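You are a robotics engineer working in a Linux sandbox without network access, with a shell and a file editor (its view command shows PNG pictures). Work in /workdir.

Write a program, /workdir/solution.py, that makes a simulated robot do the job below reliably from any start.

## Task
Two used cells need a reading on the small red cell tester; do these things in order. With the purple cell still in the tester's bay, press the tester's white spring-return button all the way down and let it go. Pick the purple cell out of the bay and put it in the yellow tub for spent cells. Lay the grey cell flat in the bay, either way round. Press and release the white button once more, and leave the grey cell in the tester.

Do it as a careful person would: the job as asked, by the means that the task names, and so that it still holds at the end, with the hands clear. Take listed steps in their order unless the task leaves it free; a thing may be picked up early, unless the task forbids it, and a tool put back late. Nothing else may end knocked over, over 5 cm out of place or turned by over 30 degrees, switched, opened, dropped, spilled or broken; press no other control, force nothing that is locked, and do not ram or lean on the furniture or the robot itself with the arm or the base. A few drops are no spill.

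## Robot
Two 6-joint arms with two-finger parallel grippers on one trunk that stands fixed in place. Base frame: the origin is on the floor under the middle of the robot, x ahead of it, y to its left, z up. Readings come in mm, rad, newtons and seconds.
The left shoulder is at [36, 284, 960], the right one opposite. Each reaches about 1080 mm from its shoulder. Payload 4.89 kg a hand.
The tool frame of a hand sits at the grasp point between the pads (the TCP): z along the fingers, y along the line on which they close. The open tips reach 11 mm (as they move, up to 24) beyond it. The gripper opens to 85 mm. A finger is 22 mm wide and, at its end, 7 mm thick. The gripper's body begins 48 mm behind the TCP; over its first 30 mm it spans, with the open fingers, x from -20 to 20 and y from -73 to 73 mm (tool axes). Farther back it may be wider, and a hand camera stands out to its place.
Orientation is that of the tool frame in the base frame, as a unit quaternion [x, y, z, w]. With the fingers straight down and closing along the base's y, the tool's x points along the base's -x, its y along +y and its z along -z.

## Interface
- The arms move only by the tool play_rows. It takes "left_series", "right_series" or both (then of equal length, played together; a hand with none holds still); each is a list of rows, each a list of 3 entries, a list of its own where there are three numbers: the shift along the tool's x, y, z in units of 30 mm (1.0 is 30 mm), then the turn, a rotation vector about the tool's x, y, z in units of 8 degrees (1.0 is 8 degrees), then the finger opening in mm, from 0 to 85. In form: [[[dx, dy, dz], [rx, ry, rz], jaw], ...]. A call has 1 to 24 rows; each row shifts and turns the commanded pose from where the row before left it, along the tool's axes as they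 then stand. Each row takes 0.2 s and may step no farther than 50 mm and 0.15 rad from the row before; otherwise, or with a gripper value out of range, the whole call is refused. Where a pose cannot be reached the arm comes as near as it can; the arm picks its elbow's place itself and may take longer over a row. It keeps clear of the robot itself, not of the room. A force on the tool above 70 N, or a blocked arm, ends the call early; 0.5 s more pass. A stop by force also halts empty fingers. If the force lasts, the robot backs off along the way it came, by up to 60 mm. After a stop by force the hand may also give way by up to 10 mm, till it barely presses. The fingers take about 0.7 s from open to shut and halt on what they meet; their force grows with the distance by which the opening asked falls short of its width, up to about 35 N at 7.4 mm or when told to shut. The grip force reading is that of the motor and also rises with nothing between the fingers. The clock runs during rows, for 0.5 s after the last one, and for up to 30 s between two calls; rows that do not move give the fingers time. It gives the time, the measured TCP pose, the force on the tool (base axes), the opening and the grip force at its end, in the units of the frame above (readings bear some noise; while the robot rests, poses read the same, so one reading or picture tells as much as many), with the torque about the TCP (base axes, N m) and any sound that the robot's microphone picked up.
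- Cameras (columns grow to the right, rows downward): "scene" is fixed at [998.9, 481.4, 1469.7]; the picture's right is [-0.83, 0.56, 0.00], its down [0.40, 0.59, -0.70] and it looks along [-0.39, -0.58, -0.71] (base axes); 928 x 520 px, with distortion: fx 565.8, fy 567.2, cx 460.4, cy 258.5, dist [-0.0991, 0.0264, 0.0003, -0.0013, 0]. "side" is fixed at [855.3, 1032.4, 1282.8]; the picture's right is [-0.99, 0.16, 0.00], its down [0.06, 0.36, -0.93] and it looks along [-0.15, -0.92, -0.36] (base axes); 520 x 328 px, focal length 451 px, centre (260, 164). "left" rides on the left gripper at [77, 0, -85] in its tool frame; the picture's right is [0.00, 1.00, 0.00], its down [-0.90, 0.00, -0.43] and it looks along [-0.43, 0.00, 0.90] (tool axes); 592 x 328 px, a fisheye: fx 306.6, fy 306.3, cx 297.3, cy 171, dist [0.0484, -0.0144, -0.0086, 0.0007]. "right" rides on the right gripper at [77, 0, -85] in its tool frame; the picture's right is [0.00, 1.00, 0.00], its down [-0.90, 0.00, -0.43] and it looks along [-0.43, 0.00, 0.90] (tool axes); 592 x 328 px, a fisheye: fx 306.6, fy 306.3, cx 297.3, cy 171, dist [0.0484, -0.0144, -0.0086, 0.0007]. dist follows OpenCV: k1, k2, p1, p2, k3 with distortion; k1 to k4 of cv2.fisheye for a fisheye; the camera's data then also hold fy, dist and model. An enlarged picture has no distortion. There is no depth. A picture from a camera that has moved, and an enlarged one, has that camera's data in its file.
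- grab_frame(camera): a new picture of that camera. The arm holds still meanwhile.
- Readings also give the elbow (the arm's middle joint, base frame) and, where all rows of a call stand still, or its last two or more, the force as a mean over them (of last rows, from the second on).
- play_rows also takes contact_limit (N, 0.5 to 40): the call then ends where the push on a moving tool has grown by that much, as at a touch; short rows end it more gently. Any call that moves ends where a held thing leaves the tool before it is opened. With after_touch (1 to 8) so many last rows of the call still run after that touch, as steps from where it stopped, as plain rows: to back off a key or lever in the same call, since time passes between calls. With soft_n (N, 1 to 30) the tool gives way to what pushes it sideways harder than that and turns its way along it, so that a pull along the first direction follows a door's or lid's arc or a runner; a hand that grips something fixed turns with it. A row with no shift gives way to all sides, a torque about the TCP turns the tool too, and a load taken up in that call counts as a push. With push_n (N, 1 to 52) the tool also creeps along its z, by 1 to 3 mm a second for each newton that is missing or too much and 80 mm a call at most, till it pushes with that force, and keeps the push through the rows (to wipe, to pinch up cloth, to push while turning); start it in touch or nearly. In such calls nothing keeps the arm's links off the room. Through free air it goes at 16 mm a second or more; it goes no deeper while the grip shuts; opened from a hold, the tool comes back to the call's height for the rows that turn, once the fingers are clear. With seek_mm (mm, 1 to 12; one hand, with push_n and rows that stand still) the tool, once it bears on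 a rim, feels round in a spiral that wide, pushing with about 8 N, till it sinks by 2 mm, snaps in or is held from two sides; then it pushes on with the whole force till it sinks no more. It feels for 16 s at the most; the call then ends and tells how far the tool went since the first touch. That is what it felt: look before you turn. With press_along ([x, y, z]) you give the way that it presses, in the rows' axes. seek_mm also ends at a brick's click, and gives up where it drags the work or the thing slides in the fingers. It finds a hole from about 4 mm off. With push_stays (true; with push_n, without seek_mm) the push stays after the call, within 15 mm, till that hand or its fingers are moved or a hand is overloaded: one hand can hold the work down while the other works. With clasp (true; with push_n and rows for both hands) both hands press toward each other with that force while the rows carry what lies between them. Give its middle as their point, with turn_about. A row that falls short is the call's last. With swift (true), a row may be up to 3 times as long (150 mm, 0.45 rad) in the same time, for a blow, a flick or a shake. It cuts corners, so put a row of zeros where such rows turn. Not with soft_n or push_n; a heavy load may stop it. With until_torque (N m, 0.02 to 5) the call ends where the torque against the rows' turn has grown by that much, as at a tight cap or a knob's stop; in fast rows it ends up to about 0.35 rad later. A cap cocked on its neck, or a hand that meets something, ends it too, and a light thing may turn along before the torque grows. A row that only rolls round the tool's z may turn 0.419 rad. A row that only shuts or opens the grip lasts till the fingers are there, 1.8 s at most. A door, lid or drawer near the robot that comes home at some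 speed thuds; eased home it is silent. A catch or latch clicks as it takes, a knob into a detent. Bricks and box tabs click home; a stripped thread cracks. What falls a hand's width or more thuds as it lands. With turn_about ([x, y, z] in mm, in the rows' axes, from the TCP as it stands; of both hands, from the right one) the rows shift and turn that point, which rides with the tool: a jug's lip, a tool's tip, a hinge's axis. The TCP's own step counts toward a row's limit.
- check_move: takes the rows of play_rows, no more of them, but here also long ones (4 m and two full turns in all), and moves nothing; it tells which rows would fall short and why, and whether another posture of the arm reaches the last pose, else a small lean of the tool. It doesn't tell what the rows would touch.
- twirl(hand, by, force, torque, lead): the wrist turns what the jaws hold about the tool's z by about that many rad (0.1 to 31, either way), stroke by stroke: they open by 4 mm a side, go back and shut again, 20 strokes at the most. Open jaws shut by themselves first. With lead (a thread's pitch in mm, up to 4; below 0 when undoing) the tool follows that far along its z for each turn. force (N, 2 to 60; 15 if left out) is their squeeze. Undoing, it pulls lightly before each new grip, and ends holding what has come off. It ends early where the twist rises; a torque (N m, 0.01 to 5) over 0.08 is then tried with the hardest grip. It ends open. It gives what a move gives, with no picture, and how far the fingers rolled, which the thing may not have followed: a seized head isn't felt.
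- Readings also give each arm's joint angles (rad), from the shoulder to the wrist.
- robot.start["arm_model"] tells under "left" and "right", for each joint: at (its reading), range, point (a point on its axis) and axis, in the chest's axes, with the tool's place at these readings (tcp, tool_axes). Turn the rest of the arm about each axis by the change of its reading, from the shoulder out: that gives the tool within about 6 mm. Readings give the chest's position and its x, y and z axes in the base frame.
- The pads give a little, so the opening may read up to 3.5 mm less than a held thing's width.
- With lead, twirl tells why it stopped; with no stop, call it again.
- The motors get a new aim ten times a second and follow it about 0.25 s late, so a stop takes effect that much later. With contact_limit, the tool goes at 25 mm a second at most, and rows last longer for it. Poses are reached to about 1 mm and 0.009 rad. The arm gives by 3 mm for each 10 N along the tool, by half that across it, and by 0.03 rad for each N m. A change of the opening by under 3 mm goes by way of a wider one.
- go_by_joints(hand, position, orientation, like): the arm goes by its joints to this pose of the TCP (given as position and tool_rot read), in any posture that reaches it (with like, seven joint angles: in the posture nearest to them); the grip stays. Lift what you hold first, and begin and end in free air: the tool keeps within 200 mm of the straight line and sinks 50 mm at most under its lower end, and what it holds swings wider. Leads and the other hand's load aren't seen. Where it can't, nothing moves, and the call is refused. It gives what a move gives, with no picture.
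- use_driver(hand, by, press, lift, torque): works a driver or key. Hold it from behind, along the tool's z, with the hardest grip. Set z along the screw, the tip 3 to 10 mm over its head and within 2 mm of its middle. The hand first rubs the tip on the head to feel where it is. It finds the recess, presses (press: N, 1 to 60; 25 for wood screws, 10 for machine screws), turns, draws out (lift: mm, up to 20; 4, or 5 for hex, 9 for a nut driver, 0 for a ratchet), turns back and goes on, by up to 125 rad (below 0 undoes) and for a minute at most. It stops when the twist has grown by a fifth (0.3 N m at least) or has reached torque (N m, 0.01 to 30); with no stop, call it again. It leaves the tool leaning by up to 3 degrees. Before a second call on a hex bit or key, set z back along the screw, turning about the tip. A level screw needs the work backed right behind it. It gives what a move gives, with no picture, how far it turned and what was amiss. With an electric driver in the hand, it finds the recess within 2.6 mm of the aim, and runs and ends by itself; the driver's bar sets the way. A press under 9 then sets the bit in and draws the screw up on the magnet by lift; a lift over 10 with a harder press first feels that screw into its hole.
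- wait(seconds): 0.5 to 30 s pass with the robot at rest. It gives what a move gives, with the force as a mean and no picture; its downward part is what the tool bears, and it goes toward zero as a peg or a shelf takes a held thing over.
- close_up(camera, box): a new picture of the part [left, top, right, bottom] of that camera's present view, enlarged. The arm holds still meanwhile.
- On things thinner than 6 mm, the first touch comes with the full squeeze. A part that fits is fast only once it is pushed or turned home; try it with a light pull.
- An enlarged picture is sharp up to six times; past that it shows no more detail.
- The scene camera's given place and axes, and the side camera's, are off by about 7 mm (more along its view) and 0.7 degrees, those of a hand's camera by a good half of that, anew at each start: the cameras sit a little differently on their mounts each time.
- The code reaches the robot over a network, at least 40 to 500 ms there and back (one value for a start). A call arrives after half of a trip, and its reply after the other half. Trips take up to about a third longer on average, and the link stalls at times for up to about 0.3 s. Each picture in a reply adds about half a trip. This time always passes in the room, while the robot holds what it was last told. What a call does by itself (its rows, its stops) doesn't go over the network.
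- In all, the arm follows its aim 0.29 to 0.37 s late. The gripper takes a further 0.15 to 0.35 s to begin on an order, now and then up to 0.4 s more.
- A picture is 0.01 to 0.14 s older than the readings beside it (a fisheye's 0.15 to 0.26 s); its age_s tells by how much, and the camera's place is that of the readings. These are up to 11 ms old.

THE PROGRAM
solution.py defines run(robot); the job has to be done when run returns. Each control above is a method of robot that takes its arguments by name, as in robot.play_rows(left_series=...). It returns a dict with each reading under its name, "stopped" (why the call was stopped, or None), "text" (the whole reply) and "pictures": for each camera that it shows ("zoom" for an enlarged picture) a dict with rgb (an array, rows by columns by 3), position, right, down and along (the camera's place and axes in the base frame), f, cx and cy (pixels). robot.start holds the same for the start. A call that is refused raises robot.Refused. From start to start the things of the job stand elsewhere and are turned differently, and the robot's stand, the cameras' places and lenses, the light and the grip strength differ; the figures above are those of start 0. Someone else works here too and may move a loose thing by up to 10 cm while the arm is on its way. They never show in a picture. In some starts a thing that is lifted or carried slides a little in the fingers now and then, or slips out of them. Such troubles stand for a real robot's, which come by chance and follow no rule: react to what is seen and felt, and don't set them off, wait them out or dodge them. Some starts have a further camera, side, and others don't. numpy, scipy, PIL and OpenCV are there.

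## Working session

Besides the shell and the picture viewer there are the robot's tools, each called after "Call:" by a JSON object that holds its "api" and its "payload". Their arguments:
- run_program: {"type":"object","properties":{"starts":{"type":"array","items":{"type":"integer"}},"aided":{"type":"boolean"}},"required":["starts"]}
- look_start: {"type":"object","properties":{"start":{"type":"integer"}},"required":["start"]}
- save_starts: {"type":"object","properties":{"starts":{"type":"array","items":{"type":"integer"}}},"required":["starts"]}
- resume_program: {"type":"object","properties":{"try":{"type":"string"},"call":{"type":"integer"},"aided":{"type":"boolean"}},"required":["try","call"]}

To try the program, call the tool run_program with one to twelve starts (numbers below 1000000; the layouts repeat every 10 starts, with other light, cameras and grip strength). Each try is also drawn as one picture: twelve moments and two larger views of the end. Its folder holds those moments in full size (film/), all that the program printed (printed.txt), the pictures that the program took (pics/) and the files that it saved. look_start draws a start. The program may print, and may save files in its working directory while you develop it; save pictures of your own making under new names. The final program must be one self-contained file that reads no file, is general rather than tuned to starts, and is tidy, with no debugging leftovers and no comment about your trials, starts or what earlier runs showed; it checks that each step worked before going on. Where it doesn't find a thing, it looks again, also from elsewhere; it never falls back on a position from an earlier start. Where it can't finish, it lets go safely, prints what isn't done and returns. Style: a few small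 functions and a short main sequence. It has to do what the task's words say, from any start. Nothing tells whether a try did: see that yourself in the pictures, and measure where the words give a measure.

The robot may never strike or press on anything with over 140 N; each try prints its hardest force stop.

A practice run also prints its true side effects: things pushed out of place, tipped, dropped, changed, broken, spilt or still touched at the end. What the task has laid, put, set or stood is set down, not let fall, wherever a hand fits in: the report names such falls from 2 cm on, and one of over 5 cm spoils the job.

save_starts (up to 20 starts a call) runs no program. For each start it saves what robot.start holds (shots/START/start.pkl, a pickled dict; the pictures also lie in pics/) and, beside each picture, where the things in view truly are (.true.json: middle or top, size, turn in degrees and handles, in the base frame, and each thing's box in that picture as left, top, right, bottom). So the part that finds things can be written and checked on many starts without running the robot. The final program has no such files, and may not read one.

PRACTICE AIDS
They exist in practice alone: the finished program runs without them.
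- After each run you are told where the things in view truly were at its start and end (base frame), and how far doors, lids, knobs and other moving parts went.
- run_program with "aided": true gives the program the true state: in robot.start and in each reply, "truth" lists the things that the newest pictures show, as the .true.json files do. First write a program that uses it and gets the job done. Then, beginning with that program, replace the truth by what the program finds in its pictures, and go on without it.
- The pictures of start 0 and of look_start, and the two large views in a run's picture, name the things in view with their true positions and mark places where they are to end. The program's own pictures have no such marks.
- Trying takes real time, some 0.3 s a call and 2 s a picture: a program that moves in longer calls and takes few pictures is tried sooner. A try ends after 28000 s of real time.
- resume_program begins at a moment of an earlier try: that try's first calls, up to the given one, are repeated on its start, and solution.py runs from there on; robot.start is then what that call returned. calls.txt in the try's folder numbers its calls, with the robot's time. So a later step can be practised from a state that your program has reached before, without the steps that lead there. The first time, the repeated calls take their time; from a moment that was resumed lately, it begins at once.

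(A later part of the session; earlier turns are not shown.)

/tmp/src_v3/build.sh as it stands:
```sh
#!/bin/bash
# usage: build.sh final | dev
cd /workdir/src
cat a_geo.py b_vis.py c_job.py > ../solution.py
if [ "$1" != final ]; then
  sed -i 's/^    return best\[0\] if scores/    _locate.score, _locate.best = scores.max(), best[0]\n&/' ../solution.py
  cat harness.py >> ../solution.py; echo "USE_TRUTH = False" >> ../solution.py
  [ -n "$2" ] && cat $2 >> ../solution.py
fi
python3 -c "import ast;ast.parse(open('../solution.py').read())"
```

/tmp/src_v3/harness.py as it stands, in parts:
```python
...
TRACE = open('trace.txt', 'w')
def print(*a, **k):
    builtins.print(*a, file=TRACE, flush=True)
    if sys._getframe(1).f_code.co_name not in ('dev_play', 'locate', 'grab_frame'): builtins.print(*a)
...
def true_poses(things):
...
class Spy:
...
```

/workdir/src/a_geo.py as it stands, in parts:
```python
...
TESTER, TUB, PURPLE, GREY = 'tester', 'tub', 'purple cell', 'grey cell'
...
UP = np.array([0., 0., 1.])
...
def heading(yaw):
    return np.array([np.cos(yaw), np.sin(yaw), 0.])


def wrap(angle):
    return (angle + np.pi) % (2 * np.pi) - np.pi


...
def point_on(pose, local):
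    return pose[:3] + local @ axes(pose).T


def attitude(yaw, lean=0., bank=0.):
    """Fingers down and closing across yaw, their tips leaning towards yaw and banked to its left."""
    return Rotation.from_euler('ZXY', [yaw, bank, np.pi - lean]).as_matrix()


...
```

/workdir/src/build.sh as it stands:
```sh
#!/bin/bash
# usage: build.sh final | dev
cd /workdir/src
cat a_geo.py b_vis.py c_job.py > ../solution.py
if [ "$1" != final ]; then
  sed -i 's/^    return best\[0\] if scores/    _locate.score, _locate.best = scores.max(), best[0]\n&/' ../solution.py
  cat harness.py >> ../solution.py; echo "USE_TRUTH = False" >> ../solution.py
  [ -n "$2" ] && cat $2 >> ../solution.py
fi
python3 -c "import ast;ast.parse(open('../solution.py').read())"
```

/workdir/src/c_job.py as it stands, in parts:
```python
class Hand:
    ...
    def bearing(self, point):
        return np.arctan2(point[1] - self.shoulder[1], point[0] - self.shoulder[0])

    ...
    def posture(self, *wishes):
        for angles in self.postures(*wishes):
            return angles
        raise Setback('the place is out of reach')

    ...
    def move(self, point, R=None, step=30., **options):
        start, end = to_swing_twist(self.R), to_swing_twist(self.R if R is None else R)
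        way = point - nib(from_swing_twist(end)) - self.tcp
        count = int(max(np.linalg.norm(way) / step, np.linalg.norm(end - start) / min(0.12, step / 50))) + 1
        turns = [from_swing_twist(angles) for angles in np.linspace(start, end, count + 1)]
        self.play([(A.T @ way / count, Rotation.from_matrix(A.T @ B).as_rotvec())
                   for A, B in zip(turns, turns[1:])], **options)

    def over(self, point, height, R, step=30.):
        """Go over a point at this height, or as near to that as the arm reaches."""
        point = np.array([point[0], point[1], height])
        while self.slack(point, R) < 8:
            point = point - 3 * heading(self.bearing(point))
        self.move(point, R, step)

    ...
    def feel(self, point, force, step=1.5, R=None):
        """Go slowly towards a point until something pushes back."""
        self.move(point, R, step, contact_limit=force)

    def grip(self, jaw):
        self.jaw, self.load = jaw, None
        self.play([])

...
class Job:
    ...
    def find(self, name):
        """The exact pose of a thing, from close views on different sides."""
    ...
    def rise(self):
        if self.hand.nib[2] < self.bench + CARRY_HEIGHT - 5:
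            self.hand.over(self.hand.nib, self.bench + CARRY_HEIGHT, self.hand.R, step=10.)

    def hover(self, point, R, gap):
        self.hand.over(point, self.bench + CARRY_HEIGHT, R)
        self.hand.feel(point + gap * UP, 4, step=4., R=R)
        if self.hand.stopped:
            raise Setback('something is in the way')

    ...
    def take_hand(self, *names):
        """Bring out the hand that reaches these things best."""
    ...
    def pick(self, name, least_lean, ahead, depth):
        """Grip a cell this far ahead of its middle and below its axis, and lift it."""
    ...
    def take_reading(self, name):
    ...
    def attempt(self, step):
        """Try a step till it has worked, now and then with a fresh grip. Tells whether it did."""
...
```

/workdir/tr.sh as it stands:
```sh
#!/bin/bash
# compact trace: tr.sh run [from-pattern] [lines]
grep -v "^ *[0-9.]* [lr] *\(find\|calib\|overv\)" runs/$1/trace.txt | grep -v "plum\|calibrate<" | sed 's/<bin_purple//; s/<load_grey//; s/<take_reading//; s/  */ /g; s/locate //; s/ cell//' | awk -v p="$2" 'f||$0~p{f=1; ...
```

```bash
cd /workdir; ./tr.sh 020_start67 "." 400 | grep -v "look_round\|tester \[\|offset_in\|tub \[\|nudge" | cut -c1-140 | head -90
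```

```text
 purple [0] __init__<res_init [996.7 116.8 762.9 -58 19] truth [998.0 118.0 757.0 -62 41] 0.91
 grey [0] __init__<res_init [836.4 -147.4 775.0 -73 3] truth [835.0 -155.0 757.0 -74 0] 0.77
 purple [9, 10, 11] find<find_cell<pick [996.4 118.9 761.3 -62 -1] truth [998.0 118.0 757.0 -62 41] 0.84
 217.2 l over<hover<pick [994.3 122.1 823.1] F [-0. -0. 0.1] w 24.3 
 220.3 l hover<pick [994.4 122.3 792.1] F [ 0. -0. -0.1] w 24.3 
 purple [12] confirm<pick [997.4 118.9 760.1 -62 -1] truth [998.0 118.0 757.0 -62 41] 0.82
 223.4 l pick [994.5 121. 775.5] F [ 0.2 -0.1 -0. ] w 24.3 
 227.3 l pick [995.2 122.8 752.6] F [ 0.4 0.2 -0.3] w 24.3 
 229.3 l grip<pick [995.3 122.8 752.8] F [-0.1 -0.1 0.2] w 13.9 
 232.3 l over<rise<pick [994.7 121.8 822.7] F [-0.1 0. -0.3] w 13.9 
 truth: purple [921.0 276.0 827.0 19 45] pic 13
 truth: purple [929.0 248.0 759.0 19 112] pic 14
 grey [20, 21, 22] find<find_cell<pick [834.0 -154.1 760.7 -74 -0] truth [835.0 -155.0 757.0 -74 0] 0.71
 317.7 l over<hover<pick [ 832.1 -160.3 824.1] F [0.1 0. 0.1] w 23.9 
 321.0 l hover<pick [ 837.5 -163.9 791.6] F [-0.1 -0.1 -0.1] w 23.9 
 truth: grey [789.0 -208.0 757.0 -76 127] pic 23
 grey [23] confirm<pick None truth [789.0 -208.0 757.0 -76 127] 0.00
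Setback: the grey is no longer where it was
 323.9 l over<rise [ 832.1 -161.2 823.4] F [-0.1 0.2 -0.2] w 23.9 
 grey [27, 28, 29] find<find_cell<pick [788.5 -206.5 760.8 -76 -1] truth [789.0 -208.0 757.0 -76 127] 0.72
 370.5 l over<hover<pick [ 787.2 -213.3 822.9] F [-0.1 0. 0.1] w 24.4 
 373.5 l hover<pick [ 791.3 -216.8 791.5] F [0. 0. 0.1] w 24.4 
 grey [30] confirm<pick [789.7 -207.8 759.6 -76 -1] truth [789.0 -208.0 757.0 -76 127] 0.78
 376.7 l pick [ 792.1 -215.9 775. ] F [-0.1 0.1 0.2] w 24.4 
 380.4 l pick [ 790.4 -216.3 754.7] F [ 0. 0.1 -0.2] w 24.4 
 382.5 l grip<pick [ 790.4 -216.3 754.7] F [-0.2 0.1 -0. ] w 14.5 
 382.5 l over<rise<pick [ 787.5 -213.7 823.6] F [-0.5 0.2 0.4] w 0.0 stopped in row 10 (left hand): the held thing left the tool; the comman
Setback: the slipped out of the fingers
 truth: grey [787.0 -236.0 757.0 -87 121] pic 31
 grey [34, 35, 36] find<find_cell<pick [785.8 -234.1 761.4 -87 -1] truth [787.0 -236.0 757.0 -87 121] 0.70
 433.2 l over<hover<pick [ 781.7 -238.9 822.8] F [ 0.1 -0. -0.1] w 23.6 
 436.2 l hover<pick [ 786. -244.7 792.1] F [-0.2 -0.1 0.1] w 23.6 
 grey [37] confirm<pick [786.7 -235.0 760.5 -87 -1] truth [787.0 -236.0 757.0 -87 121] 0.75
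 439.5 l pick [ 786.2 -244.6 776.4] F [0.1 0.1 0. ] w 23.6 
 443.1 l pick [ 786.5 -244.9 755.1] F [ 0.3 -0.1 0.1] w 23.6 
 445.2 l grip<pick [ 786.9 -245.5 755.2] F [0.2 0.1 0.2] w 14.5 
 448.1 l over<rise<pick [ 782.2 -239.9 823.9] F [-0.3 -0. -0.3] w 14.5 
 448.1 l over<hover<lay_in_bay [878.9 -92.7 824.1] F [-1.1 -0.6 -0.5] w 0.2 stopped in row 10 (left hand): the held thing left the tool; the
Setback: the slipped out of the fingers
 truth: grey [829.0 -157.0 757.0 -59 158] pic 38
 grey [41, 42, 43] find<find_cell<pick [827.8 -155.7 760.2 -59 -0] truth [829.0 -157.0 757.0 -59 158] 0.71
 497.0 l over<hover<pick [ 830.1 -161.8 823.7] F [0.1 0.2 0.1] w 24.3 
 500.3 l hover<pick [ 833.5 -165.1 790.6] F [ 0. -0.2 0.4] w 24.3 
 grey [44] confirm<pick [829.0 -157.2 759.4 -59 -0] truth [829.0 -157.0 757.0 -59 158] 0.80
 503.6 l pick [ 832.9 -164.7 773.7] F [-0.1 -0. 0.1] w 24.3 
 507.1 l pick [ 831.8 -163.8 755. ] F [0.1 0.1 0. ] w 24.3 
 508.9 l grip<pick [ 831.8 -163.8 755.1] F [ 0.2 -0.1 -0.2] w 14.0 
 511.8 l over<rise<pick [ 832.7 -164.3 822.6] F [-0. 0.2 -0. ] w 14.0 
 511.8 l over<hover<lay_in_bay [945.9 5.8 824. ] F [-0.2 -0.2 0. ] w 0.0 stopped in row 10 (left hand): the held thing left the tool; the co
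Setback: the slipped out of the fingers
 truth: grey [902.0 -50.0 757.0 -35 153] pic 45
 grey [48, 49, 50] find<find_cell<pick [900.5 -49.5 760.4 -35 0] truth [902.0 -50.0 757.0 -35 153] 0.72
 560.3 l over<hover<pick [906.6 -53.7 823. ] F [-0. 0. -0.1] w 23.7 
 563.3 l hover<pick [907.5 -54.8 791.3] F [-0.3 0. -0.1] w 23.7 
 grey [51] confirm<pick [903.0 -50.7 758.9 -36 0] truth [902.0 -50.0 757.0 -35 153] 0.78
 566.6 l pick [909.3 -55.4 773.2] F [0. 0. 0.2] w 23.7 
 570.0 l pick [908.1 -55.6 755.3] F [-0. -0.1 0.1] w 23.7 
 572.1 l grip<pick [908.1 -55.7 755.4] F [-0. -0.1 0.3] w 14.2 
 575.0 l over<rise<pick [905.8 -55.3 824. ] F [-0.1 0.1 0.2] w 14.2 
 577.6 l over<hover<lay_in_bay [975.9 53.9 823.1] F [ 0.2 0.5 -0.2] w 14.2 
 580.5 l hover<lay_in_bay [977.3 48.5 797.4] F [ 0.3 -0. -0.4] w 14.2 
 truth: grey [969.0 49.0 797.0 -1 149] pic 52
 585.5 l lay_in_bay [977.5 50.1 777.7] F [ 0.4 -0.5 -0.1] w 14.2 stopped in row 17 
 607.7 l grip<lay_in_bay [967.7 49.8 768.9] F [-0.2 0.1 -0.1] w 24.2 
 610.4 l over<rise<lay_in_bay [966.7 50.5 823.2] F [0. 0.2 0.2] w 24.2 
 truth: grey [959.0 50.0 771.0 -1 156] pic 53
 633.7 l over<hover<poke [968.2 51.3 823.6] F [-0.1 0.1 0. ] w 0.1 
 635.7 l hover<poke [968.3 49.9 815.1] F [0.2 0.1 0. ] w 0.1 
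 638.9 l poke [969.4 50.7 791.6] F [-0.1 0. -0. ] w 0.1 
 644.0 l poke [968.4 50.3 775.4] F [-0.5 0.8 0.3] w 0.1 stopped in row 22 
 646.5 l over<rise [968.6 50.5 823.1] F [0.1 0.1 0. ] w 0.1 
 truth: grey [959.0 50.0 769.0 0 157] pic 57
 691.4 l over<hover<poke<res_reading [909.6 33.5 823.8] F [0. 0.1 0. ] w 0.0 
 693.4 l hover<poke<res_reading [909.8 33.5 814.8] F [ 0. -0.1 0. ] w 0.0 
 696.6 l poke<res_reading [906.8 33.6 792.7] F [ 0.1 0.1 -0.3] w 0.0 
 701.3 l poke<res_reading [908.9 34.4 774.2] F [-0.5 -0.2 1.5] w 0.0 stopped in row 20 click
 703.7 l over<rise [907.9 33.6 819. ] F [-0.2 0. 0.1] w 0.0 
 708.4 l park [ 559. 279.5 1020.2] F [-0.6 0.2 -0. ] w 84.8 
Done.
```

Call:
{"api": "resume_program", "payload": {"try": "019_start62", "call": 43, "aided": true}}

```text
start 62: the program ran to its end; ended at 473 s after 123 calls; force stops 0; side effects: none; picture: runs/021_start62/film.png
truly, at the start (base frame, mm): cell tester test button middle [863.0, -67.0, 773.0], slid to -0.0 (shut 0.0, open 2.0); used purple alkaline cell middle [912.0, -50.0, 776.0], turned -90.0 degrees; spent cell tub top [779.0, -67.0, 752.0], turned -167.0 degrees; used grey alkaline cell middle [917.0, -236.0, 757.0], turned 111.0 degrees; cell tester bay top [912.0, -50.0, 762.0], turned -90.0 degrees; spent cell tub middle [779.0, -67.0, 775.0], turned -167.0 degrees; spent alkaline cell middle [777.0, -58.0, 759.0], turned -167.0 degrees; spent alkaline cell middle [774.0, -43.0, 759.0], turned -167.0 degrees
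truly, at the end (base frame, mm): cell tester test button middle [861.0, -68.0, 773.0], slid to -0.0 (shut 0.0, open 2.0); used purple alkaline cell middle [785.0, -80.0, 759.0], turned -167.0 degrees; spent cell tub top [779.0, -67.0, 752.0], turned -168.0 degrees; used grey alkaline cell middle [910.0, -51.0, 769.0], turned -180.0 degrees; cell tester bay top [910.0, -50.0, 762.0], turned -90.0 degrees; spent cell tub middle [779.0, -67.0, 775.0], turned -168.0 degrees; spent alkaline cell middle [776.0, -55.0, 759.0], turned -168.0 degrees; spent alkaline cell middle [773.0, -40.0, 759.0], turned -168.0 degrees
truly, parts that move: cell tester test button slides from 0 (shut) to 2 (open) mm: -0 at the start, -0 to 2.3 on the way, -0 at the end; contact leaf slides from 0 (shut) to 3 (open) mm: -0 at the start, -0 to 1.9 on the way, 0.9 at the end; speed knob turns from 0 (shut) to 270 (open) degrees: 0 at the start, 0 to 0 on the way, 0 at the end; dimmer knob turns from 0 (shut) to 270 (open) degrees: 0 at the start, 0 to 0 on the way, 0 at the end; fan rig shaft turns from 0 (shut) to 360 (open) degrees: 0 at the start, 0 to 0 on the way, 0 at the end; fan rig switch slides from 0 (shut) to 8 (open) mm: 0 at the start, 0 to 0 on the way, 0 at the end; top pedestal drawer slides from 0 (shut) to 455 (open) mm: 0 at the start, 0 to 0 on the way, 0 at the end; parts scale tare button slides from 0 (shut) to 2 (open) mm: -0 at the start, -0 to -0 on the way, -0 at the end
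Done.
```

```bash
cd /workdir; ./tr.sh 021_start62 "." 400 | grep -v "look_round\|tester \[\|offset_in\|tub \[\|nudge" | cut -c1-140 | head -30; cat exp_tight.py
```

```text
 purple [0] __init__<res_init [832.4 -84.9 757.1 -51 26] truth [835.0 -85.0 757.0 -85 16] 0.78
 grey [0] __init__<res_init [930.8 -213.6 782.8 110 1] truth [917.0 -236.0 757.0 111 0] 0.79
 purple [7, 9, 10] find<find_cell<pick [834.7 -84.4 758.3 -84 -1] truth [835.0 -85.0 757.0 -85 16] 0.74
 200.2 r over<hover<draw_clear<pick [839.6 -96.6 820.4] F [-0.4 0.2 0.4] w 0.0 
 204.0 r hover<draw_clear<pick [839.1 -97. 776.3] F [-0. 0.2 0.1] w 0.0 
 207.4 r draw_clear<pick [836.8 -97.3 763.8] F [-0.5 0.7 1.8] w 0.0 stopped in row 14 
 211.9 r draw_clear<pick [ 837.8 -127.5 763. ] F [-0.1 1.5 3.9] w 0.0 
 214.4 r over<rise<draw_clear<pick [ 838. -128.1 818.2] F [-0.2 -0. 0.1] w 0.0 
 truth: purple [835.0 -114.0 757.0 -89 45] pic 11
 purple [11, 12, 13] find<find_cell<pick [835.0 -113.4 758.3 -89 2] truth [835.0 -114.0 757.0 -89 45] 0.77
 241.5 r over<hover<pick [ 835.4 -116.9 818.3] F [-0.4 -0.3 -0.2] w 24.1 
 244.4 r hover<pick [ 837.5 -116.3 789.6] F [ 0.1 0. -0. ] w 24.1 
 purple [14] confirm<pick [834.8 -115.9 758.5 -89 2] truth [835.0 -114.0 757.0 -89 45] 0.62
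 247.4 r pick [ 836. -115.5 772.3] F [ 0.3 -0. -0.2] w 24.1 
 250.7 r pick [ 834. -117. 751.4] F [-0.2 -0.4 2.3] w 24.1 stopped in row 13 
 252.6 r grip<pick [ 833.9 -117. 751.3] F [0.2 0. 0.2] w 14.4 
 255.3 r over<rise<pick [ 834.3 -116.8 819.4] F [-0.1 0.1 -0.7] w 14.4 
 truth: purple [782.0 -69.0 824.0 -167 42] pic 15
 truth: purple [785.0 -80.0 759.0 -167 135] pic 16
 grey [22, 23, 24] find<find_cell<pick [917.1 -236.2 757.4 111 1] truth [917.0 -236.0 757.0 111 0] 0.66
 332.5 r over<hover<pick [ 920.5 -245.4 817.5] F [-0. 0. -0.] w 23.8 
 335.4 r hover<pick [ 920.8 -245.5 789.8] F [ 0.2 -0.1 0.1] w 23.8 
 grey [25] confirm<pick [917.3 -236.2 758.5 111 1] truth [917.0 -236.0 757.0 111 0] 0.82
 338.6 r pick [ 920.1 -245.1 771.2] F [0. 0.2 0. ] w 23.8 
 342.1 r pick [ 920.6 -246.2 750.9] F [0.2 0.1 0. ] w 23.8 
 344.0 r grip<pick [ 920.2 -245.4 751.1] F [0.2 0. 0.2] w 14.0 
 346.7 r over<rise<pick [ 920.5 -245.1 819.1] F [-0.3 0.1 -0.1] w 14.0 
 350.3 r over<hover<lay_in_bay [926.3 -50.5 819.1] F [-0.2 0.4 -0.2] w 14.0 
 353.0 r hover<lay_in_bay [930. -50.5 794.6] F [-0.2 -0.1 -0.4] w 14.0 
 truth: grey [919.0 -50.0 798.0 -179 18] pic 26
def _run(robot):
    job = Job(robot)
    job.take_hand(TESTER); job.bench, job.bench_felt, job.hand.mount = 750., True, None
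    def get():
        job.take_hand(PURPLE); job.pick(PURPLE, 25, -3, 8)
    job.take_hand(TESTER); job.find(TUB); job.attempt(get)
    for name, quarter, shift, theta in CASES:
        try:
            job.find(name); P = job.places[name]; h = job.hand
            if name == TUB:
                to = job.places[TESTER][:3] - P[:3]; k = np.round((np.arctan2(to[1], to[0]) - P[3]) / (np.pi / 2)); ang = P[3] + (k + quarter) * np.pi / 2; wall = P[:3] + 37 * heading(ang)
            else:
                ang = P[3] + quarter * np.pi / 2; wall = point_on(P, np.array([-12., 0, 0])) + (28 if quarter % 2 else 56) * heading(ang)
            n = heading(ang); wall = wall + shift * heading(ang + np.pi / 2)
            spot = wall + 58 * n + 3 * UP; th = np.radians(theta)
            R = attitude(*h.posture(spot, [ang + np.pi / 2 + th, ang - np.pi / 2 + th], 20, 10))
            job.hover(spot, R, 20); h.feel(spot - 2 * UP, 2, step=3.); h.grip(24.); job.rise()
            h.jaw = 0.
            reach = 7.1 + 25 * abs(np.sin(th)) + 7.1 / np.cos(th) + (11 + 7 * abs(np.sin(th)))
            job.hover(spot + 32 * n, R, 0); h.move(wall + reach * n + 3 * UP, step=5.); h.move(h.nib + 8 * n, step=5.); job.rise()
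            job.places[PURPLE] = np.r_[wall + 10 * n, 0, 0]
            print('CASE', name, quarter, shift, theta, 'wall', wall.round(), 'n', n.round(2))
            job.find(name)
        except Setback as e:
            print('setup', e)
        if not job.attempt(get): break
    job.attempt(job.park)
CASES = [(TESTER, 1, 30, 0), (TUB, 0, 0, 0), (TESTER, 2, 0, 0), (TUB, 1, 0, 30)]
```

```bash
cd /workdir; cat > exp_mix.py <<'E'
RNG = np.random.default_rng(); DROPS = {'put_in_tub': 3, 'lay_in_bay': 3}
def spy_rows(self, **k):
    names = [f.function for f in inspect.stack(0)[:12]]
    key = next((n for n in DROPS if n in names), None); side = next(s for s in k if s.endswith('series')); rows = k[side]
    if key and DROPS[key] and 'over' in names and 'hover' in names and len(rows) > 3:
        DROPS[key] -= 1; n = len(rows) - 3
        if RNG.random() < 0.6:
            rows, at = [[[0, 0, 0], [0, 0, 0], 20.]] * 3, -1
        else:
            at = int(RNG.integers(n + 1)); rows = [[a, b, 20. if i >= at else 0.] for i, (a, b, c) in enumerate(rows[:at + 3])]
        self._r.play_rows(**{side: rows}); builtins.print('forced drop', key, at, 'of', n, file=TRACE)
        return self._r.play_rows(**{side: [[[0, 0, 0], [0, 0, 0], 0.]] * 4})
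    return self._r.play_rows(**k)
Spy.play_rows = spy_rows
_full = _run
def _run(robot):
    T = true_poses(START['truth'])
    if not (T[GREY][0] < 840 and round(T[TUB][0]) != 993): return _full(robot)
    DROPS.update(put_in_tub=0, lay_in_bay=0)
    job = Job(robot)
    job.attempt(lambda: job.take_reading(PURPLE)); job.attempt(job.bin_purple)
    def get():
        job.take_hand(TESTER, GREY)
        if not job.hand.holding: job.pick(GREY, 10, 0, 6)
    for case, lean0 in (('free', -45), ('side', -45), ('bay', -45), ('foot', 0)):
        try:
            if not job.attempt(get): break
            h = job.hand; P = job.find(TESTER)
            spot = np.array([P[0] - 130, P[1] - 150, job.bench + 3])
            if case == 'foot':
                spot = point_on(P, np.array([75., 0, 3])); R = attitude(*h.posture(spot, [1.1 * h.sign], 10, 15))
                job.hover(spot, R, 22); h.feel(spot - 2 * UP, 2, step=3.); h.grip(24.); job.rise(); job.places[GREY] = np.r_[spot, 0, 0]
                print('CASE', case); continue
            yaw = h.bearing(spot) + np.pi / 2 * h.sign; R = attitude(yaw, 0.)
            job.hover(spot, R, 20); h.feel(spot - 2 * UP, 2, step=3.); h.grip(24.); job.rise(); job.places[GREY] = np.r_[spot, 0, 0]
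            c = job.find(GREY); yaw += wrap(2 * (c[3] - yaw)) / 2; R = attitude(yaw, np.radians(lean0)); h.jaw = 24.
            p = c[:3] - 6 * heading(yaw); job.hover(p + 10 * UP, R, 15); h.feel(p - 5 * UP, 3, step=2.); h.grip(0.); job.rise()
            spot = point_on(P, np.array({'free': [0., -130, 0], 'side': [-10., -46, 0], 'bay': [0., 0, 12]}[case]))
            yaw = {'free': 0, 'side': 0, 'bay': 1.1 * h.sign}[case]; R = attitude(yaw, np.radians(lean0 + 90))
            h.move(h.nib + 20 * UP); h.over(spot, job.bench + 90, R); h.move(spot - 5 * heading(yaw) + 45 * UP, R, step=5.); h.feel(spot - 5 * heading(yaw) + 10 * UP, 1.5, step=1.); h.grip(35.); job.rise()
            job.places[GREY] = np.r_[spot, 0, 0]
            print('CASE', case)
        except Setback as e:
            print('setup', case, e)
    job.attempt(job.load_grey); job.attempt(job.park)
E
src/build.sh dev ../exp_mix.py
```

```text
(no output)
```

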